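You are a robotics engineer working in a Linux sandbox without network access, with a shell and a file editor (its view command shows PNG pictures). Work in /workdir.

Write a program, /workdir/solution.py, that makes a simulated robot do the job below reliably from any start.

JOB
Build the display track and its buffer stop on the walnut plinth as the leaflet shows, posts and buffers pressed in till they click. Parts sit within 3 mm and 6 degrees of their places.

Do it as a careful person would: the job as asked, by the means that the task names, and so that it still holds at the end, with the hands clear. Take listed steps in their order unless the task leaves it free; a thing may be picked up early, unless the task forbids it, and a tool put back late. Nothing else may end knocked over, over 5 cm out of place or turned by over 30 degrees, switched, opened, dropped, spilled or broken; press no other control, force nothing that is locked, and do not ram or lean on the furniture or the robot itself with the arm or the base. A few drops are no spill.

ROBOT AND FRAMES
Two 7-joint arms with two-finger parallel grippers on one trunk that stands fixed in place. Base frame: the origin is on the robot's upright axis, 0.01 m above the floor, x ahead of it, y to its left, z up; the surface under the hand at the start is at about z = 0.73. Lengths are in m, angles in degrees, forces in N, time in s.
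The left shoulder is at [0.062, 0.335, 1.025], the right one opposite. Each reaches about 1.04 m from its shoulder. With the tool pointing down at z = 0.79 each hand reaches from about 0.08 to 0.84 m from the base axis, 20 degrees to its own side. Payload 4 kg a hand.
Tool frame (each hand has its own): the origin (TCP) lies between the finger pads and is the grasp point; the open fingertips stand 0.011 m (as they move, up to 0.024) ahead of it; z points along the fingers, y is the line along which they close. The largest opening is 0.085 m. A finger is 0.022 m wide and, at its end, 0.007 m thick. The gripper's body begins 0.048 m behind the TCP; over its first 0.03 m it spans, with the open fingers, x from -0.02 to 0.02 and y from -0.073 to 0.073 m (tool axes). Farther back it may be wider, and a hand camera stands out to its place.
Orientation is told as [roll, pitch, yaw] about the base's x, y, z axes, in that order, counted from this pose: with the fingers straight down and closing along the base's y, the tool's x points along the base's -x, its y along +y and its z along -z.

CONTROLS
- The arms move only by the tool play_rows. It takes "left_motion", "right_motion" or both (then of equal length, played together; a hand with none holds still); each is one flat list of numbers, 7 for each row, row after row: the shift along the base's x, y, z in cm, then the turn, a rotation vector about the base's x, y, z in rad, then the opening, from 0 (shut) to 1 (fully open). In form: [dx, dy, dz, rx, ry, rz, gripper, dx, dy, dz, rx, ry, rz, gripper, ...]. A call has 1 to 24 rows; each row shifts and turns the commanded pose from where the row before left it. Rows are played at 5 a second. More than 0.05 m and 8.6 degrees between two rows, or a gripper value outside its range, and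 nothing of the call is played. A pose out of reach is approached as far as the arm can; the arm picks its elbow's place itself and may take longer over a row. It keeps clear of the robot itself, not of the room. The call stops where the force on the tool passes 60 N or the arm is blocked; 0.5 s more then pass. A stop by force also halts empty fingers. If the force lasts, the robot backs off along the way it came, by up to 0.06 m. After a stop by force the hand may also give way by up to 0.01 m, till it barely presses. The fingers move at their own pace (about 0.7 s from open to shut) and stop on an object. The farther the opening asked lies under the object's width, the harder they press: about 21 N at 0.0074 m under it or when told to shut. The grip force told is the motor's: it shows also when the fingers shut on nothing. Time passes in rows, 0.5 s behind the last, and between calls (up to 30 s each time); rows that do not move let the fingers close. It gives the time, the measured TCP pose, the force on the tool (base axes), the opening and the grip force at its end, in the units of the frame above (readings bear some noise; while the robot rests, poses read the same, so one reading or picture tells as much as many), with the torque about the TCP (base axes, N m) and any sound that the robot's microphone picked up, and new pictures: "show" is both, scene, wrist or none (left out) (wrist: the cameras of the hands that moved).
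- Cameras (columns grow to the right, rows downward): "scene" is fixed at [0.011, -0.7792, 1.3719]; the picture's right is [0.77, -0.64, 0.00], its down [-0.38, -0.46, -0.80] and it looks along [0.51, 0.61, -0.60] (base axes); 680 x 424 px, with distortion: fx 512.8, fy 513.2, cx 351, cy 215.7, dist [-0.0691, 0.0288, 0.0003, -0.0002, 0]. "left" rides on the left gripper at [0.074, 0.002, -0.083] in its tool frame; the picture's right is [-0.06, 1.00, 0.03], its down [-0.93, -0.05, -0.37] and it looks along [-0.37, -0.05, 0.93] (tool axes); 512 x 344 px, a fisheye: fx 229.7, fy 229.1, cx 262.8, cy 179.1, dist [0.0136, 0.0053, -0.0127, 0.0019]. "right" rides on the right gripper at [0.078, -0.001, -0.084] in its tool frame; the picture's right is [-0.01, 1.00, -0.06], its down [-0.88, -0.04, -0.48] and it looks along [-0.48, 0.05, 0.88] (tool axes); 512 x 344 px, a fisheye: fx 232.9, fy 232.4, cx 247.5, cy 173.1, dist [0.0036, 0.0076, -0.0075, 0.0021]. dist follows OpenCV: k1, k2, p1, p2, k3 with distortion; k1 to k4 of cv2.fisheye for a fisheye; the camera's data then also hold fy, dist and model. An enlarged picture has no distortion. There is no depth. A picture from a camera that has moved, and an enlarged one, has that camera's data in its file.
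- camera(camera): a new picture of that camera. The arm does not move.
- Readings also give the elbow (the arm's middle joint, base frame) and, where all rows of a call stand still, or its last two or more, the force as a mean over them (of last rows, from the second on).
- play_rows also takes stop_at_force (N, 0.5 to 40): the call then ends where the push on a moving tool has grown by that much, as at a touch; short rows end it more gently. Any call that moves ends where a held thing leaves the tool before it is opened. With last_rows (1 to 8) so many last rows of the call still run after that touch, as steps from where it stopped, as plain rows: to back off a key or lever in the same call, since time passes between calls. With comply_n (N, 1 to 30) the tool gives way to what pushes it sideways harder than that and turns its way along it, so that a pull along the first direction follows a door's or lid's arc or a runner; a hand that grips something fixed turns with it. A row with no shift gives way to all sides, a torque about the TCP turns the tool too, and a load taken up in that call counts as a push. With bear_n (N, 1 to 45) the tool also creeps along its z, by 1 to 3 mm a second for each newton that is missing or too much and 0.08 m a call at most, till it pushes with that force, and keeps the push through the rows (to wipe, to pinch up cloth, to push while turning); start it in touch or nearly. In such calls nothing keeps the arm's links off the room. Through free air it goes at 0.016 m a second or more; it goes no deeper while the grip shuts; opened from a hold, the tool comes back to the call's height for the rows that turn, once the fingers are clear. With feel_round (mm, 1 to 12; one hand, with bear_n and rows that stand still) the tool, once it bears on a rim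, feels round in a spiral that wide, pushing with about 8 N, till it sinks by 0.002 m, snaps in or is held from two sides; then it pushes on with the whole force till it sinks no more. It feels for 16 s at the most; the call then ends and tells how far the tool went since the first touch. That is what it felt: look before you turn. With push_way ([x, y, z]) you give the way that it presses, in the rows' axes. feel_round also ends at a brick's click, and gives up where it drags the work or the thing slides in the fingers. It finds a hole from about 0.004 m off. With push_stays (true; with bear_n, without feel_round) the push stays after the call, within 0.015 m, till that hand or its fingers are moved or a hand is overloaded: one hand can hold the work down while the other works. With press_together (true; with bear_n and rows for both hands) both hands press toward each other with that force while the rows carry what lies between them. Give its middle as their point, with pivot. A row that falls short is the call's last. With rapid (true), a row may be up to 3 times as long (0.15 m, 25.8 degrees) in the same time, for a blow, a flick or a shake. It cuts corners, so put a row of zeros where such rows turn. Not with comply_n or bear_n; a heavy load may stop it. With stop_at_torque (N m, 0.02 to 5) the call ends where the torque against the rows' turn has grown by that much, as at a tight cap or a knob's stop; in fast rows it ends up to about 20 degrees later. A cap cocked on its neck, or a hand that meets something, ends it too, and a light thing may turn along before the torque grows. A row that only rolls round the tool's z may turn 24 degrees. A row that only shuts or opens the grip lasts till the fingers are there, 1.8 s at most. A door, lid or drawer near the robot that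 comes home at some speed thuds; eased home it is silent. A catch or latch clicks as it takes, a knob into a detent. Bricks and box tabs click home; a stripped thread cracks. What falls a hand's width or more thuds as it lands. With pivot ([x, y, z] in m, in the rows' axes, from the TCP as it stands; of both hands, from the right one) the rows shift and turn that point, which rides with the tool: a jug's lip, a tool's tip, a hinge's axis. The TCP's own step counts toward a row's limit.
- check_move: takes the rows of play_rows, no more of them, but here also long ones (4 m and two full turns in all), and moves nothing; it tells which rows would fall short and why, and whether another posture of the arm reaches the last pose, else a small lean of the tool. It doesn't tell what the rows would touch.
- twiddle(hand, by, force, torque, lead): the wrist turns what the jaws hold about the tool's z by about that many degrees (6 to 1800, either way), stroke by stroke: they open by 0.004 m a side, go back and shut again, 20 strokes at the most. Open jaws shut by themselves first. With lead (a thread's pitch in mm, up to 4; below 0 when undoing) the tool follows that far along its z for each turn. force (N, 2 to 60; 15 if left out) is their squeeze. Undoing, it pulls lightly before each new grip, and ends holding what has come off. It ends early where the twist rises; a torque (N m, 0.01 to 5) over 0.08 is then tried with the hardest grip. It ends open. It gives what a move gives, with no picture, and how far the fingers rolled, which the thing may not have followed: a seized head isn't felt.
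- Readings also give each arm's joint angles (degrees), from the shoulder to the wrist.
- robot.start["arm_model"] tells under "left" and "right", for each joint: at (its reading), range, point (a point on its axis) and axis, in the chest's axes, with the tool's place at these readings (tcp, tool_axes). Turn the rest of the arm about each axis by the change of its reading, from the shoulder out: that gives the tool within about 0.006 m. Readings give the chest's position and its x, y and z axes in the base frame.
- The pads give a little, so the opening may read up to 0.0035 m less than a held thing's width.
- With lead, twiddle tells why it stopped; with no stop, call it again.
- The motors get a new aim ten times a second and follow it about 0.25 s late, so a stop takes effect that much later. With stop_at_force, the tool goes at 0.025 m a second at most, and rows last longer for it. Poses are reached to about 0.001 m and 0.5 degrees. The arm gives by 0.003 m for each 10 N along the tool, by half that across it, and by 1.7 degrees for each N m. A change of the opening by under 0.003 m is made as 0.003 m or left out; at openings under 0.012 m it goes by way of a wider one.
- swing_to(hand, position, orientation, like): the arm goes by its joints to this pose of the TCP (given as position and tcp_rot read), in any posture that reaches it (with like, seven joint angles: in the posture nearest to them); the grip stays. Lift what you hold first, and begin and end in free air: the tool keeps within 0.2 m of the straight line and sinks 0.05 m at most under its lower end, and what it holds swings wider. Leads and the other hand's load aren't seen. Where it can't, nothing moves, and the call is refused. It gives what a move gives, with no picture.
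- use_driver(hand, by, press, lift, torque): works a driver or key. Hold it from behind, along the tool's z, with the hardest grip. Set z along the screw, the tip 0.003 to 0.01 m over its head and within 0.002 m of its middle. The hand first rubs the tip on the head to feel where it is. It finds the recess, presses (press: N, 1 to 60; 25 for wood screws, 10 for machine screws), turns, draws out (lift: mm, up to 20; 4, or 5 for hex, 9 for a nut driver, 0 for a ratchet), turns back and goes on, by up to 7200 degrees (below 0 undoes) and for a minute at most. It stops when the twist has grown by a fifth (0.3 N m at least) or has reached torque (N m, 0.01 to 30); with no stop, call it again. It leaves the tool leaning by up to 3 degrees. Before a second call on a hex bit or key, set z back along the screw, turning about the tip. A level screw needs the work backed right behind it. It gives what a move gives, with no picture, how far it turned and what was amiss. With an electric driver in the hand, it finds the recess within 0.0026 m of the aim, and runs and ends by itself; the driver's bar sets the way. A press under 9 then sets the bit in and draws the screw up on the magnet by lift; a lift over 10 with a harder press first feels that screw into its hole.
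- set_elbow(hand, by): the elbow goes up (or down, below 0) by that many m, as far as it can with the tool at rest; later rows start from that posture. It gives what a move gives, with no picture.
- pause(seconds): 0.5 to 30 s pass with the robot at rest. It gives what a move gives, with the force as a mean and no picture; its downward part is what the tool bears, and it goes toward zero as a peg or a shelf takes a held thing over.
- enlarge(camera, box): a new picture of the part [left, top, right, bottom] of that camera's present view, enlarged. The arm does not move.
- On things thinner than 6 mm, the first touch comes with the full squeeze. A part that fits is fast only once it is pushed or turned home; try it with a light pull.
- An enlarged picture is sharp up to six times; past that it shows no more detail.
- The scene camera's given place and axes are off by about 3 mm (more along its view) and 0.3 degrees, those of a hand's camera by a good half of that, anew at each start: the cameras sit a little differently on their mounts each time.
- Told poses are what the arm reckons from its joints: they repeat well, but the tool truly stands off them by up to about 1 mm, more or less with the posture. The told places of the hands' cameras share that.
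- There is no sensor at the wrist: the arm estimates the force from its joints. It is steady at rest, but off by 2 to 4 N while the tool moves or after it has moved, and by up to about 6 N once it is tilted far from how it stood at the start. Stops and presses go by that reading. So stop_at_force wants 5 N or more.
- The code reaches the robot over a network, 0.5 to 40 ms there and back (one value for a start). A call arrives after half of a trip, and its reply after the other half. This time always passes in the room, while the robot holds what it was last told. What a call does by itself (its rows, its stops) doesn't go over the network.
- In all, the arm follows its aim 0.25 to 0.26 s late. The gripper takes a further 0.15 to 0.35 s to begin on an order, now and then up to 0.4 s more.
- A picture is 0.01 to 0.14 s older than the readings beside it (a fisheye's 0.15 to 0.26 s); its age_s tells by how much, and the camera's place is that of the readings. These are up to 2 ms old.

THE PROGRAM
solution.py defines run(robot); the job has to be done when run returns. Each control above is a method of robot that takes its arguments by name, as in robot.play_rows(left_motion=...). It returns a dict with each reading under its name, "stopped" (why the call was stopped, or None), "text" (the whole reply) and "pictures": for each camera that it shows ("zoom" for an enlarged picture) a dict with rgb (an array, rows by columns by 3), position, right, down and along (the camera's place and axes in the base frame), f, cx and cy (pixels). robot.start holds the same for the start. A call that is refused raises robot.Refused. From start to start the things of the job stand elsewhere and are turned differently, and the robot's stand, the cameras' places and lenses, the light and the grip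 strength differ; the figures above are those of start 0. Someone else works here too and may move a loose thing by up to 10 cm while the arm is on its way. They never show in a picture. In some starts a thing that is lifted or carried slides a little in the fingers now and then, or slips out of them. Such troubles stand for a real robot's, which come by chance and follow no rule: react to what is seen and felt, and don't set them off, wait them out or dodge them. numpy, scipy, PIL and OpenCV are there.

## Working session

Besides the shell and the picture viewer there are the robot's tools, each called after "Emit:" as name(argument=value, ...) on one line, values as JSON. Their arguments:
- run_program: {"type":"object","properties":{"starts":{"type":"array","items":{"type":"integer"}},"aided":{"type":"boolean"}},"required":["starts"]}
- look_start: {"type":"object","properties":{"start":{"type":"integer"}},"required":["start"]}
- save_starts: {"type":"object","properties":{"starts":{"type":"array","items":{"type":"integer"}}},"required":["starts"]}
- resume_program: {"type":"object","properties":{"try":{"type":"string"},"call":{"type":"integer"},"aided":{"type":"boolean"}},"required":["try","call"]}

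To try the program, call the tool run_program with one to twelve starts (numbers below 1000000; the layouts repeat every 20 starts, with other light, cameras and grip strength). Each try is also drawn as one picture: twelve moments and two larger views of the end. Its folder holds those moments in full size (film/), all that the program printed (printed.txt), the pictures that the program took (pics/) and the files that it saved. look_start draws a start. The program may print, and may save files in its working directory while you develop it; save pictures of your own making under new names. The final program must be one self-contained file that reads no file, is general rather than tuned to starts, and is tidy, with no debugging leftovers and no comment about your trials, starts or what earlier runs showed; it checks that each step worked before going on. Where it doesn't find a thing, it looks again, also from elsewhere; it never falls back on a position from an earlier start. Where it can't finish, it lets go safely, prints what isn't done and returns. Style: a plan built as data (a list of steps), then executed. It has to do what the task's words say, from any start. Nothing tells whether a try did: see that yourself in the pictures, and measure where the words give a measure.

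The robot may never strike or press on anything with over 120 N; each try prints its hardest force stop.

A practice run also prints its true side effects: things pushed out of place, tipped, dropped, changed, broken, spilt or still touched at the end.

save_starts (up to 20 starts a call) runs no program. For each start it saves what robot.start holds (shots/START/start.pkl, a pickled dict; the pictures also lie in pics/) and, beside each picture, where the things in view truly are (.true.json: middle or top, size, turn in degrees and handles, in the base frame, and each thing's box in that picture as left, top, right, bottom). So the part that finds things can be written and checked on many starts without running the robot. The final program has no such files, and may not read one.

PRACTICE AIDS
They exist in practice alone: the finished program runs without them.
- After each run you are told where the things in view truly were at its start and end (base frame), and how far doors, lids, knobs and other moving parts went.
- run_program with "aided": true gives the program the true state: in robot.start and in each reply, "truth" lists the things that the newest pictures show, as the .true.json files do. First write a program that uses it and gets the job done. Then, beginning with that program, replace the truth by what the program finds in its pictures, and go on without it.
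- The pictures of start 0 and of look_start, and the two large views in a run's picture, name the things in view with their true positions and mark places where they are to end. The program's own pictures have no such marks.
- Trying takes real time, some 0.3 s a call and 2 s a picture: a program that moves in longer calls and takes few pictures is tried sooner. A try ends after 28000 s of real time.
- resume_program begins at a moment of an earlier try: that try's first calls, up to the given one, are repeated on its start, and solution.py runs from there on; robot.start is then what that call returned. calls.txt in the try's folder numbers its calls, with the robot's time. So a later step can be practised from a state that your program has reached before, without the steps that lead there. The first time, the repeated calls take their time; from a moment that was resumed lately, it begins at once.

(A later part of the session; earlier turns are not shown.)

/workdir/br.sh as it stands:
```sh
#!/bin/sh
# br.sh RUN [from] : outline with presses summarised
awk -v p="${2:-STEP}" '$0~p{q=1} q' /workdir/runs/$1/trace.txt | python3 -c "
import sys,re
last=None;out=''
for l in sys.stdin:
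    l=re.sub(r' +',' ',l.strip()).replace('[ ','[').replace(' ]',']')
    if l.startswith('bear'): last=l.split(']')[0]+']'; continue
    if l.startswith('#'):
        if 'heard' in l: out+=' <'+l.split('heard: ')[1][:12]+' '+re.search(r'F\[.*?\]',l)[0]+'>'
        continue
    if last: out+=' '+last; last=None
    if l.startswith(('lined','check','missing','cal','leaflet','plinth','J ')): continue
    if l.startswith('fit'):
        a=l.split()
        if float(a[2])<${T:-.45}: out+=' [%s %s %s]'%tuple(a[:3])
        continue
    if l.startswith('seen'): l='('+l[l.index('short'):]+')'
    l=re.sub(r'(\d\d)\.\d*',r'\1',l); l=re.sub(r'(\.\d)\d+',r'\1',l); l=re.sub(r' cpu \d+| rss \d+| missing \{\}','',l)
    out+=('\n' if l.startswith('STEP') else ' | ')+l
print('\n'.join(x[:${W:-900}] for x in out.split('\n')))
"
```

Emit:
run_program(starts=[175,176,177,178,179,180,181,182])

```text
start 175: the program ran to its end; ended at 897 s after 626 calls; force stops 0; side effects: none; picture: runs/077_start175/film.png
truly, at the start (base frame, m): walnut track plinth middle [0.624, -0.014, 0.74], turned -82.0 degrees; oak sleeper middle [0.512, 0.261, 0.738], turned -107.0 degrees; oak sleeper middle [0.541, 0.314, 0.738], turned -74.0 degrees; oak sleeper middle [0.752, 0.383, 0.738], turned -177.0 degrees; oak sleeper middle [0.794, 0.214, 0.738], turned -101.0 degrees; oak sleeper middle [0.51, 0.382, 0.738], turned 144.0 degrees; oak sleeper middle [0.544, -0.4, 0.738], turned -88.0 degrees; black rail middle [0.49, -0.052, 0.745], turned -85.0 degrees; black rail middle [0.524, -0.042, 0.745], turned -85.0 degrees; red stop beam middle [0.662, 0.368, 0.737], turned 98.0 degrees; brass stop lantern middle [0.468, -0.239, 0.748], turned -154.0 degrees; buffer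 stop post middle [0.57, -0.256, 0.772], turned 100.0 degrees; buffer stop post middle [0.621, -0.247, 0.772], turned 100.0 degrees; black buffer middle [0.753, -0.432, 0.738], turned -35.0 degrees; black buffer middle [0.781, -0.258, 0.738], turned -47.0 degrees; buffer parts holder middle [0.6, -0.278, 0.738], turned -80.0 degrees
truly, at the end (base frame, m): walnut track plinth middle [0.624, -0.014, 0.74], turned -82.0 degrees; oak sleeper middle [0.612, 0.075, 0.752], turned -82.0 degrees; oak sleeper middle [0.618, 0.034, 0.752], turned 98.0 degrees; oak sleeper middle [0.607, 0.116, 0.752], turned 98.0 degrees; oak sleeper middle [0.634, -0.088, 0.752], turned -82.0 degrees; oak sleeper middle [0.629, -0.047, 0.752], turned 98.0 degrees; oak sleeper middle [0.623, -0.006, 0.752], turned -82.0 degrees; black rail middle [0.587, 0.008, 0.762], turned 98.0 degrees; black rail middle [0.654, 0.017, 0.762], turned -82.0 degrees; red stop beam middle [0.639, -0.128, 0.804], turned -173.0 degrees; brass stop lantern middle [0.64, -0.128, 0.824], turned -177.0 degrees; buffer stop post middle [0.689, -0.131, 0.776], turned -82.0 degrees; buffer stop post middle [0.593, -0.144, 0.776], turned -82.0 degrees; black buffer middle [0.666, -0.114, 0.804], turned -173.0 degrees; black buffer middle [0.61, -0.121, 0.804], turned 11.0 degrees; black pin cap middle [0.493, 0.519, 0.738], turned -124.0 degrees
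beam: the beam slipped out of the fingers
buffer 2: the fingers did not get hold of the part

start 176: the program ran to its end; ended at 901 s after 672 calls; force stops 0; side effects: none; picture: runs/077_start176/film.png
truly, at the start (base frame, m): walnut track plinth middle [0.625, 0.082, 0.75], turned -76.0 degrees; oak sleeper middle [0.455, 0.174, 0.748], turned 180.0 degrees; oak sleeper middle [0.437, 0.315, 0.748], turned -88.0 degrees; oak sleeper middle [0.424, 0.395, 0.748], turned 85.0 degrees; oak sleeper middle [0.549, 0.263, 0.748], turned 104.0 degrees; oak sleeper middle [0.537, 0.461, 0.748], turned 138.0 degrees; oak sleeper middle [0.648, 0.355, 0.748], turned 83.0 degrees; black rail middle [0.474, -0.034, 0.755], turned -68.0 degrees; black rail middle [0.507, -0.02, 0.755], turned -68.0 degrees; red stop beam middle [0.572, -0.357, 0.747], turned 48.0 degrees; brass stop lantern middle [0.609, -0.226, 0.758], turned 172.0 degrees; buffer stop post middle [0.69, -0.265, 0.783], turned 108.0 degrees; buffer stop post middle [0.741, -0.248, 0.783], turned 108.0 degrees; black buffer middle [0.561, -0.18, 0.748], turned -118.0 degrees; black buffer middle [0.569, -0.258, 0.748], turned 87.0 degrees; grooved rail holder middle [0.491, -0.027, 0.747], turned -68.0 degrees
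truly, at the end (base frame, m): walnut track plinth middle [0.625, 0.083, 0.75], turned -76.0 degrees; oak sleeper middle [0.633, 0.05, 0.763], turned -76.0 degrees; oak sleeper middle [0.603, 0.172, 0.763], turned -76.0 degrees; oak sleeper middle [0.592, 0.213, 0.763], turned 104.0 degrees; oak sleeper middle [0.613, 0.132, 0.763], turned 104.0 degrees; oak sleeper middle [0.644, 0.009, 0.763], turned -76.0 degrees; oak sleeper middle [0.623, 0.091, 0.763], turned 104.0 degrees; black rail middle [0.585, 0.101, 0.773], turned -76.0 degrees; black rail middle [0.652, 0.117, 0.773], turned -76.0 degrees; red stop beam middle [0.654, -0.032, 0.816], turned -166.0 degrees; brass stop lantern middle [0.654, -0.032, 0.836], turned 89.0 degrees; buffer stop post middle [0.704, -0.029, 0.787], turned -76.0 degrees; buffer stop post middle [0.608, -0.053, 0.787], turned -76.0 degrees; black buffer middle [0.679, -0.014, 0.816], turned -168.0 degrees; black buffer middle [0.623, -0.028, 0.816], turned 14.0 degrees; black pin cap middle [0.356, 0.515, 0.748], turned -72.0 degrees

start 177: the program ran to its end; ended at 818 s after 556 calls; force stops 1, the hardest at 60 N; side effects: none; picture: runs/077_start177/film.png
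truly, at the start (base frame, m): walnut track plinth middle [0.563, 0.113, 0.752], turned -76.0 degrees; oak sleeper middle [0.631, 0.367, 0.75], turned 85.0 degrees; oak sleeper middle [0.402, 0.36, 0.75], turned 99.0 degrees; oak sleeper middle [0.495, -0.132, 0.75], turned -155.0 degrees; oak sleeper middle [0.513, 0.415, 0.75], turned -178.0 degrees; oak sleeper middle [0.51, 0.314, 0.75], turned -82.0 degrees; oak sleeper middle [0.63, 0.538, 0.75], turned -9.0 degrees; black rail middle [0.432, 0.051, 0.756], turned -76.0 degrees; black rail middle [0.466, 0.059, 0.756], turned -76.0 degrees; red stop beam middle [0.41, 0.462, 0.749], turned 86.0 degrees; brass stop lantern middle [0.82, -0.098, 0.76], turned -66.0 degrees; buffer stop post middle [0.671, -0.154, 0.784], turned 84.0 degrees; buffer stop post middle [0.723, -0.16, 0.784], turned 84.0 degrees; black buffer middle [0.469, -0.182, 0.75], turned -88.0 degrees; black buffer middle [0.831, -0.154, 0.75], turned 12.0 degrees; oak cylinder block middle [0.565, 0.632, 0.771], turned -88.0 degrees
truly, at the end (base frame, m): walnut track plinth middle [0.563, 0.112, 0.752], turned -76.0 degrees; oak sleeper middle [0.581, 0.039, 0.764], turned 104.0 degrees; oak sleeper middle [0.531, 0.239, 0.764], turned 104.0 degrees; oak sleeper middle [0.571, 0.079, 0.764], turned 104.0 degrees; oak sleeper middle [0.551, 0.159, 0.764], turned -76.0 degrees; oak sleeper middle [0.541, 0.199, 0.764], turned 104.0 degrees; oak sleeper middle [0.561, 0.12, 0.764], turned -76.0 degrees; black rail middle [0.589, 0.146, 0.774], turned -76.0 degrees; black rail middle [0.524, 0.129, 0.774], turned -76.0 degrees; red stop beam middle [0.59, 0.0, 0.816], turned -166.0 degrees; brass stop lantern middle [0.591, 0.0, 0.835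], turned -113.0 degrees; buffer stop post middle [0.64, 0.003, 0.788], turned -76.0 degrees; buffer stop post middle [0.546, -0.021, 0.788], turned -76.0 degrees; black buffer middle [0.615, 0.017, 0.816], turned -169.0 degrees; black buffer middle [0.561, 0.003, 0.816], turned -167.0 degrees; black pin cap middle [0.351, 0.617, 0.75], turned -134.0 degrees

start 178: the program ran to its end; ended at 966 s after 703 calls; force stops 0; side effects: none; picture: runs/077_start178/film.png
truly, at the start (base frame, m): walnut track plinth middle [0.485, 0.13, 0.752], turned -86.0 degrees; oak sleeper middle [0.402, -0.147, 0.75], turned -16.0 degrees; oak sleeper middle [0.482, 0.5, 0.75], turned -74.0 degrees; oak sleeper middle [0.663, 0.46, 0.75], turned 19.0 degrees; oak sleeper middle [0.528, 0.4, 0.75], turned 104.0 degrees; oak sleeper middle [0.384, 0.609, 0.75], turned 32.0 degrees; oak sleeper middle [0.296, 0.494, 0.75], turned -137.0 degrees; black rail middle [0.359, 0.05, 0.757], turned -86.0 degrees; black rail middle [0.395, 0.052, 0.757], turned -86.0 degrees; red stop beam middle [0.388, 0.367, 0.749], turned -14.0 degrees; brass stop lantern middle [0.688, -0.213, 0.76], turned -15.0 degrees; buffer stop post middle [0.509, -0.116, 0.785], turned 109.0 degrees; buffer stop post middle [0.559, -0.099, 0.785], turned 109.0 degrees; black buffer middle [0.659, -0.234, 0.75], turned -30.0 degrees; black buffer middle [0.365, -0.144, 0.75], turned -65.0 degrees; grooved rail holder middle [0.377, 0.051, 0.748], turned -86.0 degrees
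truly, at the end (base frame, m): walnut track plinth middle [0.486, 0.131, 0.752], turned -86.0 degrees; oak sleeper middle [0.488, 0.097, 0.764], turned -86.0 degrees; oak sleeper middle [0.483, 0.18, 0.764], turned -86.0 degrees; oak sleeper middle [0.491, 0.056, 0.764], turned -86.0 degrees; oak sleeper middle [0.481, 0.221, 0.764], turned -86.0 degrees; oak sleeper middle [0.486, 0.138, 0.764], turned 93.0 degrees; oak sleeper middle [0.478, 0.263, 0.764], turned -86.0 degrees; black rail middle [0.518, 0.161, 0.775], turned -86.0 degrees; black rail middle [0.451, 0.155, 0.775], turned -86.0 degrees; red stop beam middle [0.494, 0.014, 0.817], turned -176.0 degrees; brass stop lantern middle [0.494, 0.014, 0.836], turned 168.0 degrees; buffer stop post middle [0.445, 0.002, 0.788], turned -86.0 degrees; buffer stop post middle [0.543, 0.008, 0.788], turned -86.0 degrees; black buffer middle [0.465, 0.024, 0.817], turned 177.0 degrees; black buffer middle [0.521, 0.027, 0.817], turned -178.0 degrees; black pin cap middle [0.236, 0.643, 0.75], turned -45.0 degrees
sleeper 2: the sleeper slipped out of the fingers
beam: the beam slipped out of the fingers

start 179: the program ran to its end; ended at 890 s after 602 calls; force stops 0; side effects: none; picture: runs/077_start179/film.png
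truly, at the start (base frame, m): walnut track plinth middle [0.495, -0.182, 0.752], turned -104.0 degrees; oak sleeper middle [0.458, 0.118, 0.75], turned 50.0 degrees; oak sleeper middle [0.62, 0.205, 0.75], turned 53.0 degrees; oak sleeper middle [0.495, 0.23, 0.75], turned -16.0 degrees; oak sleeper middle [0.628, 0.059, 0.75], turned -103.0 degrees; oak sleeper middle [0.742, 0.116, 0.75], turned -22.0 degrees; oak sleeper middle [0.624, 0.148, 0.75], turned -102.0 degrees; black rail middle [0.346, -0.12, 0.757], turned -95.0 degrees; black rail middle [0.384, -0.123, 0.757], turned -95.0 degrees; red stop beam middle [0.273, -0.487, 0.749], turned 91.0 degrees; brass stop lantern middle [0.329, -0.512, 0.761], turned 140.0 degrees; buffer stop post middle [0.404, -0.438, 0.787], turned 104.0 degrees; buffer stop post middle [0.459, -0.425, 0.787], turned 104.0 degrees; black buffer middle [0.33, -0.302, 0.75], turned -94.0 degrees; black buffer middle [0.561, -0.547, 0.75], turned -27.0 degrees; buffer parts holder middle [0.438, -0.459, 0.75], turned -76.0 degrees
truly, at the end (base frame, m): walnut track plinth middle [0.496, -0.181, 0.752], turned -104.0 degrees; oak sleeper middle [0.529, -0.043, 0.766], turned 77.0 degrees; oak sleeper middle [0.488, -0.217, 0.766], turned 77.0 degrees; oak sleeper middle [0.519, -0.086, 0.766], turned -104.0 degrees; oak sleeper middle [0.508, -0.129, 0.766], turned -104.0 degrees; oak sleeper middle [0.477, -0.26, 0.766], turned -103.0 degrees; oak sleeper middle [0.498, -0.173, 0.766], turned -103.0 degrees; black rail middle [0.538, -0.163, 0.777], turned -103.0 degrees; black rail middle [0.467, -0.146, 0.777], turned -103.0 degrees; red stop beam middle [0.467, -0.303, 0.822], turned 166.0 degrees; brass stop lantern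 middle [0.467, -0.303, 0.843], turned 126.0 degrees; buffer stop post middle [0.516, -0.326, 0.791], turned -104.0 degrees; buffer stop post middle [0.413, -0.301, 0.791], turned -104.0 degrees; black buffer middle [0.499, -0.299, 0.822], turned 166.0 degrees; black buffer middle [0.44, -0.285, 0.822], turned 166.0 degrees; buffer parts holder middle [0.439, -0.459, 0.75], turned -77.0 degrees

start 180: the program ran to its end; ended at 821 s after 606 calls; force stops 0; side effects: none; picture: runs/077_start180/film.png
truly, at the start (base frame, m): walnut track plinth middle [0.501, -0.116, 0.741], turned -98.0 degrees; oak sleeper middle [0.406, 0.111, 0.738], turned -100.0 degrees; oak sleeper middle [0.481, 0.221, 0.738], turned -37.0 degrees; oak sleeper middle [0.532, 0.307, 0.738], turned 94.0 degrees; oak sleeper middle [0.369, 0.214, 0.738], turned 47.0 degrees; oak sleeper middle [0.399, 0.286, 0.738], turned 75.0 degrees; oak sleeper middle [0.722, 0.139, 0.738], turned 98.0 degrees; black rail middle [0.365, -0.056, 0.746], turned -98.0 degrees; black rail middle [0.404, -0.067, 0.746], turned -98.0 degrees; red stop beam middle [0.385, -0.458, 0.737], turned -43.0 degrees; brass stop lantern middle [0.708, -0.364, 0.75], turned -35.0 degrees; buffer stop post middle [0.49, -0.368, 0.777], turned 78.0 degrees; buffer stop post middle [0.548, -0.38, 0.777], turned 78.0 degrees; black buffer middle [0.438, -0.333, 0.738], turned -47.0 degrees; black buffer middle [0.34, -0.277, 0.739], turned -115.0 degrees; buffer parts holder middle [0.513, -0.403, 0.738], turned -102.0 degrees
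truly, at the end (base frame, m): walnut track plinth middle [0.501, -0.116, 0.741], turned -98.0 degrees; oak sleeper middle [0.522, 0.03, 0.754], turned -98.0 degrees; oak sleeper middle [0.516, -0.016, 0.754], turned 82.0 degrees; oak sleeper middle [0.489, -0.2, 0.754], turned 82.0 degrees; oak sleeper middle [0.496, -0.154, 0.754], turned 82.0 degrees; oak sleeper middle [0.509, -0.062, 0.754], turned 82.0 degrees; oak sleeper middle [0.502, -0.108, 0.754], turned -98.0 degrees; black rail middle [0.543, -0.092, 0.766], turned -98.0 degrees; black rail middle [0.468, -0.081, 0.766], turned -98.0 degrees; red stop beam middle [0.482, -0.245, 0.813], turned 172.0 degrees; brass stop lantern middle [0.482, -0.245, 0.835], turned 46.0 degrees; buffer stop post middle [0.427, -0.248, 0.781], turned -98.0 degrees; buffer stop post middle [0.535, -0.264, 0.781], turned -98.0 degrees; black buffer middle [0.453, -0.228, 0.813], turned 171.0 degrees; black buffer middle [0.515, -0.237, 0.813], turned -7.0 degrees; walnut piston crosshead middle [0.373, 0.587, 0.751], turned -60.0 degrees

start 181: the program ran to its end; ended at 870 s after 607 calls; force stops 0; side effects: none; picture: runs/077_start181/film.png
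truly, at the start (base frame, m): walnut track plinth middle [0.439, 0.038, 0.744], turned -78.0 degrees; oak sleeper middle [0.538, 0.383, 0.742], turned 32.0 degrees; oak sleeper middle [0.309, 0.286, 0.742], turned -125.0 degrees; oak sleeper middle [0.279, 0.472, 0.742], turned 73.0 degrees; oak sleeper middle [0.396, 0.41, 0.742], turned -7.0 degrees; oak sleeper middle [0.523, 0.463, 0.742], turned 89.0 degrees; oak sleeper middle [0.455, 0.282, 0.742], turned 39.0 degrees; black rail middle [0.3, 0.04, 0.749], turned -73.0 degrees; black rail middle [0.334, 0.051, 0.749], turned -73.0 degrees; red stop beam middle [0.412, -0.31, 0.741], turned 15.0 degrees; brass stop lantern middle [0.339, -0.108, 0.752], turned -72.0 degrees; buffer stop post middle [0.52, -0.215, 0.777], turned 101.0 degrees; buffer stop post middle [0.573, -0.205, 0.777], turned 101.0 degrees; black buffer middle [0.439, -0.179, 0.742], turned -20.0 degrees; black buffer middle [0.629, -0.3, 0.742], turned 162.0 degrees; buffer parts holder middle [0.552, -0.236, 0.742], turned -79.0 degrees
truly, at the end (base frame, m): walnut track plinth middle [0.44, 0.035, 0.744], turned -78.0 degrees; oak sleeper middle [0.439, 0.042, 0.757], turned 102.0 degrees; oak sleeper middle [0.447, 0.001, 0.757], turned 102.0 degrees; oak sleeper middle [0.455, -0.04, 0.757], turned 102.0 degrees; oak sleeper middle [0.413, 0.167, 0.757], turned 102.0 degrees; oak sleeper middle [0.43, 0.084, 0.757], turned 102.0 degrees; oak sleeper middle [0.421, 0.125, 0.757], turned 102.0 degrees; black rail middle [0.401, 0.054, 0.767], turned -78.0 degrees; black rail middle [0.468, 0.069, 0.767], turned -78.0 degrees; red stop beam middle [0.465, -0.081, 0.81], turned -168.0 degrees; brass stop lantern middle [0.464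, -0.081, 0.83], turned -148.0 degrees; buffer stop post middle [0.515, -0.081, 0.781], turned -78.0 degrees; buffer stop post middle [0.417, -0.101, 0.781], turned -78.0 degrees; black buffer middle [0.49, -0.065, 0.81], turned 13.0 degrees; black buffer middle [0.434, -0.077, 0.81], turned 13.0 degrees; black pin cap middle [0.29, 0.553, 0.742], turned -127.0 degrees

start 182: the program ran to its end; ended at 883 s after 644 calls; force stops 0; side effects: none; picture: runs/077_start182/film.png
truly, at the start (base frame, m): walnut track plinth middle [0.598, 0.121, 0.759], turned -79.0 degrees; oak sleeper middle [0.529, 0.376, 0.757], turned -156.0 degrees; oak sleeper middle [0.528, -0.151, 0.757], turned -143.0 degrees; oak sleeper middle [0.424, 0.377, 0.757], turned -89.0 degrees; oak sleeper middle [0.39, 0.466, 0.757], turned -79.0 degrees; oak sleeper middle [0.52, 0.496, 0.757], turned 112.0 degrees; oak sleeper middle [0.712, 0.378, 0.757], turned -76.0 degrees; black rail middle [0.445, 0.049, 0.764], turned -70.0 degrees; black rail middle [0.482, 0.063, 0.764], turned -70.0 degrees; red stop beam middle [0.68, 0.456, 0.756], turned 6.0 degrees; brass stop lantern middle [0.848, -0.12, 0.768], turned -137.0 degrees; buffer stop post middle [0.646, -0.194, 0.795], turned 109.0 degrees; buffer stop post middle [0.701, -0.175, 0.795], turned 109.0 degrees; black buffer middle [0.598, -0.252, 0.757], turned -17.0 degrees; black buffer middle [0.546, -0.267, 0.757], turned 156.0 degrees; walnut valve chest middle [0.51, 0.606, 0.768], turned -37.0 degrees
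truly, at the end (base frame, m): walnut track plinth middle [0.598, 0.121, 0.759], turned -79.0 degrees; oak sleeper middle [0.597, 0.129, 0.772], turned -79.0 degrees; oak sleeper middle [0.606, 0.085, 0.772], turned 101.0 degrees; oak sleeper middle [0.571, 0.264, 0.772], turned -79.0 degrees; oak sleeper middle [0.579, 0.219, 0.772], turned -79.0 degrees; oak sleeper middle [0.588, 0.174, 0.772], turned -79.0 degrees; oak sleeper middle [0.614, 0.039, 0.772], turned -79.0 degrees; black rail middle [0.63, 0.156, 0.784], turned -79.0 degrees; black rail middle [0.556, 0.142, 0.784], turned -79.0 degrees; red stop beam middle [0.623, -0.005, 0.83], turned -169.0 degrees; brass stop lantern middle [0.623, -0.005, 0.852], turned -157.0 degrees; buffer stop post middle [0.677, -0.005, 0.799], turned -79.0 degrees; buffer stop post middle [0.571, -0.026, 0.799], turned -79.0 degrees; black buffer middle [0.651, 0.013, 0.83], turned 11.0 degrees; black buffer middle [0.59, 0.001, 0.83], turned -167.0 degrees; black pin cap middle [0.295, 0.635, 0.756], turned -105.0 degrees
sleeper 6: the sleeper slipped out of the fingers
buffer 2: the buffer slipped out of the fingers
```

```bash
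cd /workdir && ./sm.sh 077 | cut -c1-330; ls runs/077_start177; grep -n "60" runs/077_start177/calls.txt | grep -i -E "stop|force" | head
```

```text
== 077_start175 4 snaps 0 thuds 0 blocked
  post 1@8/247: P *8N (1.9 1.6)
  post 2@9/277: P *6N (1.3 1.2)
  beam@11/336: f M (0.3 0.4)
  buffer 1@13/415: S f P 1.9 *3N (0.1 0.4)
  buffer 2@16/514: f S f P 1.8 *7N (0.0 0.5)
== 077_start176 4 snaps 0 thuds 0 blocked
  rail 2@7/266: P (-2.7 3.6) (-4.9 1.7) (-0.1 0.5)
  post 1@8/305: P *12N (2.8 2.2)
  post 2@9/339: P *9N (2.4 2.3)
  buffer 1@11/412: P 0.6 2.6 *20N (1.8 1.5) (0.2 0.7)
  buffer 2@12/526: S f P 1.1 3.6 *22N (0.1 0.6)
== 077_start177 4 snaps 0 thuds 0 blocked
  post 1@8/257: P *8N (2.2 1.7)
  post 2@9/281: P *1N (0.9 1.4)
  beam@10/306: M (1.9 1.9) (0.1 0.4)
  buffer 1@11/360: P 2.2 *4N (0.8 0.7)
  buffer 2@12/424: S f P noroute 1.9 *5N (0.2 0.5)
== 077_start178 4 snaps 0 thuds 0 blocked
  sleeper 2@2/110: f P (0.0 0.2)
  post 1@10/268: P (2.3 3.4) (1.7 2.7) *18N (1.2 2.7)
  post 2@11/348: P *19N (1.4 1.6)
  beam@13/397: f M (2.0 2.3) (0.0 0.7)
  buffer 1@15/459: P 1.4 3.8 *16N (0.0 0.8)
  buffer 2@16/548: S f P noroute 1.3 4.0 *16N (0.0 0.5)
== 077_start179 4 snaps 0 thuds 0 blocked
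  sleeper 2@1/99: P f P (0.0 0.6)
  post 1@9/260: P *10N (1.8 1.7)
  post 2@10/292: P noroute *14N (0.3 1.1)
  beam@11/338: M (5.0 1.9) (1.8 2.2) (0.0 0.1)
  buffer 1@12/410: P suppressed no hand can look there 1.6 *9N (0.3 0.4)
  buffer 2@13/476: S f P suppressed no hand can look there 1.4 5.1 *13N (0.2 0.8)
== 077_start180 4 snaps 0 thuds 0 blocked
  post 1@8/247: P *23N (1.6 2.0)
  post 2@9/288: P noroute *27N (1.6 2.0)
  buffer 1@11/401: P 1.2 5.9 *13N (0.4 1.2)
  buffer 2@12/494: P 0.8 4.6 *17N (0.0 0.5)
== 077_start181 4 snaps 0 thuds 0 blocked
  post 1@8/252: P *8N (3.6 1.7)
  post 2@9/282: P *8N (2.8 1.7)
  beam@10/313: M (3.0 2.2) (0.2 0.6)
  buffer 1@11/368: P 1.0 4.2 *17N (1.1 1.0) (0.2 0.5)
  buffer 2@12/471: S f P 1.2 4.1 *16N (-0.0 0.6)
== 077_start182 4 snaps 0 thuds 0 blocked
  sleeper 6@6/215: f P (0.0 0.7)
  post 1@10/285: P P P *3N (2.9 2.2)
  post 2@11/316: P *9N (3.0 1.5)
  beam@12/348: M noroute (0.2 0.6)
  buffer 1@13/434: P 1.4 *10N (1.0 0.8)
  buffer 2@15/533: f P 2.2 *11N (0.4 0.6)
calls.txt
f001.jpg
f002.jpg
f003.jpg
f004.jpg
f005.jpg
f006.jpg
f007.jpg
f008.jpg
f009.jpg
f010.jpg
f011.jpg
f012.jpg
f013.jpg
f014.jpg
f015.jpg
f016.jpg
f017.jpg
f018.jpg
f019.jpg
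f020.jpg
f021.jpg
f022.jpg
f023.jpg
f024.jpg
f025.jpg
f026.jpg
f027.jpg
f028.jpg
f029.jpg
f030.jpg
f031.jpg
f032.jpg
f033.jpg
f034.jpg
f035.jpg
f036.jpg
f037.jpg
f038.jpg
f039.jpg
f040.jpg
f041.jpg
f042.jpg
f043.jpg
f044.jpg
f045.jpg
f046.jpg
f047.jpg
f048.jpg
f049.jpg
f050.jpg
f051.jpg
f052.jpg
f053.jpg
f054.jpg
f055.jpg
f056.jpg
f057.jpg
f058.jpg
f059.jpg
f060.jpg
f061.jpg
f062.jpg
f063.jpg
f064.jpg
f065.jpg
f066.jpg
f067.jpg
f068.jpg
f069.jpg
f070.jpg
f071.jpg
f072.jpg
f073.jpg
f074.jpg
f075.jpg
f076.jpg
f077.jpg
f078.jpg
f079.jpg
f080.jpg
f081.jpg
f082.jpg
f083.jpg
f084.jpg
f085.jpg
f086.jpg
f087.jpg
f088.jpg
f089.jpg
f090.jpg
f091.jpg
f092.jpg
f093.jpg
f094.jpg
f095.jpg
f096.jpg
f097.jpg
f098.jpg
f099.jpg
f100.jpg
f101.jpg
f102.jpg
f103.jpg
f104.jpg
f105.jpg
f106.jpg
f107.jpg
f108.jpg
f109.jpg
f110.jpg
f111.jpg
f112.jpg
f113.jpg
f114.jpg
f115.jpg
f116.jpg
f117.jpg
f118.jpg
f119.jpg
f120.jpg
f121.jpg
f122.jpg
f123.jpg
f124.jpg
f125.jpg
f126.jpg
f127.jpg
f128.jpg
f129.jpg
f130.jpg
f131.jpg
f132.jpg
f133.jpg
f134.jpg
f135.jpg
f136.jpg
f137.jpg
f138.jpg
f139.jpg
f140.jpg
f141.jpg
f142.jpg
f143.jpg
f144.jpg
f145.jpg
f146.jpg
f147.jpg
f148.jpg
f149.jpg
f150.jpg
f151.jpg
f152.jpg
f153.jpg
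f154.jpg
f155.jpg
f156.jpg
f157.jpg
f158.jpg
f159.jpg
f160.jpg
f161.jpg
f162.jpg
f163.jpg
f164.jpg
f165.jpg
f166.jpg
f167.jpg
f168.jpg
f169.jpg
f170.jpg
f171.jpg
f172.jpg
f173.jpg
film
film.png
pics
printed.txt
seen.pkl
solution.py
states.pkl
trace.txt
```

```bash
cd /workdir && cat br.sh; grep -n -i "stop" runs/077_start177/trace.txt | cut -c1-260 | grep -v PLAN | tail -30
```

```text
#!/bin/sh
# br.sh RUN [from] : outline with presses summarised
awk -v p="${2:-STEP}" '$0~p{q=1} q' /workdir/runs/$1/trace.txt | python3 -c "
import sys,re
last=None;out=''
for l in sys.stdin:
    l=re.sub(r' +',' ',l.strip()).replace('[ ','[').replace(' ]',']')
    if l.startswith('bear'): last=l.split(']')[0]+']'; continue
    if l.startswith('#'):
        if 'heard' in l: out+=' <'+l.split('heard: ')[1][:12]+' '+re.search(r'F\[.*?\]',l)[0]+'>'
        continue
    if last: out+=' '+last; last=None
    if l.startswith(('lined','check','missing','cal','leaflet','plinth','J ')): continue
    if l.startswith('fit'):
        a=l.split()
        if float(a[2])<${T:-.45}: out+=' [%s %s %s]'%tuple(a[:3])
        continue
    if l.startswith('seen'): l='('+l[l.index('short'):]+')'
    l=re.sub(r'(\d\d)\.\d*',r'\1',l); l=re.sub(r'(\.\d)\d+',r'\1',l); l=re.sub(r' cpu \d+| rss \d+| missing \{\}','',l)
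    out+=('\n' if l.startswith('STEP') else ' | ')+l
print('\n'.join(x[:${W:-900}] for x in out.split('\n')))
"
145:  #148 t216 l n6 d[ -0.01   0.   -10.62] {'stop_at_force': 7} -> [552.1 160.3 788.2] F[-0.3 -0.3 -0.2] w14.7 g71.7 J7 108.8 | stopped in row 6 (left hand): FORCE's line, as far along as the tool got
159:  #158 t237 l n1 d[  1.75   1.19 -30.05] {'stop_at_force': 8} -> [629.7 538.2 772.1] F[0.6 0.2 0.4] w28.8 g0.0 J7 -57.8 | 
172:  #168 t250 l n5 d[-0.01  0.01 -9.76] {'stop_at_force': 7} -> [561.8 120.6 786.7] F[1.5 0.3 0.8] w14.7 g71.5 J7 -45.6 | stopped in row 5 (left hand): FORCE's line, as far along as the tool got
186:  #179 t269 r n1 d[  0.05  -0.34 -29.88] {'stop_at_force': 8} -> [ 495. -133.  773.] F[-0.6 -0.9  3.1] w29.1 g0.0 J7 74.8 | 
199:  #189 t282 r n6 d[  0.02   0.01 -10.74] {'stop_at_force': 7} -> [571.   81.  787.4] F[ 0.7 -2.   6.2] w14.7 g71.9 J7 -20.5 | 
213:  #200 t300 l n1 d[  0.01  -0.24 -29.78] {'stop_at_force': 8} -> [630.2 367.5 772.5] F[ 2.1 -0.5  0.6] w28.8 g0.0 J7 148.6 | 
226:  #210 t314 l n6 d[ -0.01   0.01 -10.19] {'stop_at_force': 7} -> [581.4  40.4 786.7] F[-0.6  2.   6.2] w14.7 g71.8 J7 101.8 | 
239:  #219 t329 l n1 d[  0.66   0.87 -29.98] {'stop_at_force': 8} -> [429.9  51.2 777.6] F[ 0.2  0.2 -0.3] w22.1 g0.1 J7 -5.4 | 
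240:  #220 t330 l n4 d[0. 0. 0.]  -> [430.   51.2 778.8] F[ 1.4  0.6 -0.2] w7.2 g71.5 J7 -5.2 | stopped in row 2 (left hand): the force on the tool passed its limit at 60 N (the readings are from after the stop); the commanded pose is now the measured one
252:  #229 t339 l n6 d[ -0.    -0.02 -11.28] {'stop_at_force': 7} -> [589.9 147.8 796.4] F[ 0.3 -0.4  3. ] w7.2 g71.6 J7 26.9 | 
269:  #241 t359 l n1 d[  2.55   0.32 -29.84] {'stop_at_force': 8} -> [465.4  59.5 779.5] F[ 1.3 -0.2  0.9] w22.1 g0.1 J7 0.9 | 
282:  #251 t369 l n6 d[  0.     0.   -11.75] {'stop_at_force': 7} -> [524.3 130.4 797.2] F[0.3 1.  6.7] w7.2 g71.1 J7 17.7 | 
300:  #265 t390 r n1 d[ -0.46  -0.27 -30.51] {'stop_at_force': 8} -> [ 670.6 -154.9  811.7] F[ 1.2 -0.3  2.2] w24.8 g0.1 J7 68.0 | 
317:  #278 t410 r n7 d[ -0.02   0.03 -13.43] {'stop_at_force': 7} -> [641.3   5.4 815.4] F[ 0.9 -2.5  7.1] w11.2 g71.7 J7 -93.1 | heard: snap
333:  #289 t426 r n1 d[ -0.21  -0.86 -29.83] {'stop_at_force': 8} -> [ 722.4 -161.9  812.4] F[ 1.8 -1.5  0.7] w24.8 g0.0 J7 -99.3 | 
349:  #303 t447 r n7 d[  0.01   0.02 -13.69] {'stop_at_force': 7} -> [544.6 -17.3 816.8] F[0.7 0.2 0.8] w11.2 g72.1 J7 66.7 | heard: snap stopped in row 7 (right hand): FORCE's line, as far along as the tool got
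365:  #316 t473 l n1 d[ -0.18   0.04 -30.26] {'stop_at_force': 8} -> [408.5 441.9 769. ] F[0.7 0.4 1.8] w34.4 g0.0 J7 53.6 | 
375:  #328 t492 r n1 d[ -0.33  21.58 -22.22] {'stop_at_force': 8} -> [421.6 336.8 830.6] F[-0.2 -2.3  0.9] w28.8 g0.0 J7 -0.8 | 
390:  #341 t512 r n12 d[ -0.07   0.03 -22.43] {'stop_at_force': 7} -> [574.7  -3.2 835.7] F[ 0.9 -1.2  2.4] w13.1 g71.4 J7 -7.8 | stopped in row 12 (right hand): FORCE's line, as far along as the tool got
410:  #350 t523 r n1 d[ -0.48   0.34 -29.95] {'stop_at_force': 8} -> [642.6  -7.1 820.7] F[ 1.1 -2.1  2.9] w19.5 g0.0 J7 75.3 | 
438:  #368 t555 l n1 d[  1.18  -1.98 -29.81] {'stop_at_force': 8} -> [ 455.2 -169.7  768.8] F[1.9 0.5 0.3] w32.8 g0.0 J7 -32.7 | 
456:  #384 t582 r n4 d[-1.61  7.59 -0.14] {'stop_at_force': 8} -> [623.3 -25.6 823.3] F[ 2.7 -3.8  1.5] w0.0 g55.0 J7 132.7 | 
496:  #411 t614 l n16 d[  0.   0. -30.] {'stop_at_force': 6} -> [638.3  11.7 850.6] F[0.5 0.8 1.3] w0.0 g61.7 J7 28.5 | stopped in row 12 (left hand): FORCE's line, as far along as the tool got
543:  #436 t642 r n1 d[  4.85   8.33 -28.02] {'stop_at_force': 8} -> [ 826.3 -163.   770.6] F[-0.4 -2.2 -0.5] w32.8 g0.1 J7 67.0 | 
551:  #443 t655 r n19 d[ -0.38   0.36 -54.99] {'stop_at_force': 6} -> [ 508.4 -122.5  771. ] F[-1.7 -0.5  3. ] w18.4 g71.4 J7 40.7 | stopped in row 19 (right hand): FORCE's line, as far along as the tool got
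564:  #459 t679 l n1 d[  2.32   0.6  -29.42] {'stop_at_force': 8} -> [ 501.1 -122.2  768.7] F[1.3 0.5 1.7] w32.8 g0.0 J7 -65.2 | 
596:  #490 t720 r n4 d[-1.63  7.02  0.04] {'stop_at_force': 8} -> [575.3 -36.9 823.1] F[ 1.9 -2.6  1.1] w0.0 g51.1 J7 -60.4 | 
634:  #516 t751 l n16 d[  0.   0. -30.] {'stop_at_force': 6} -> [544.6 -11.  850.4] F[0.6 0.2 1. ] w0.0 g58.1 J7 14.8 | stopped in row 11 (left hand): FORCE's line, as far along as the tool got
675:  #537 t787 r n1 d[  7.74  11.53 -25.23] {'stop_at_force': 8} -> [ 815.6 -105.6  775.2] F[ 1.6 -0.9  2. ] w26.9 g0.0 J7 -114.3 | 
692:  #549 t809 r n8 d[ -0.05   0.05 -14.28] {'stop_at_force': 7} -> [581.5  -1.7 851.9] F[1.  0.6 2.2] w12.8 g72.1 J7 95.2 | stopped in row 8 (right hand): FORCE's line, as far along as the tool got
```

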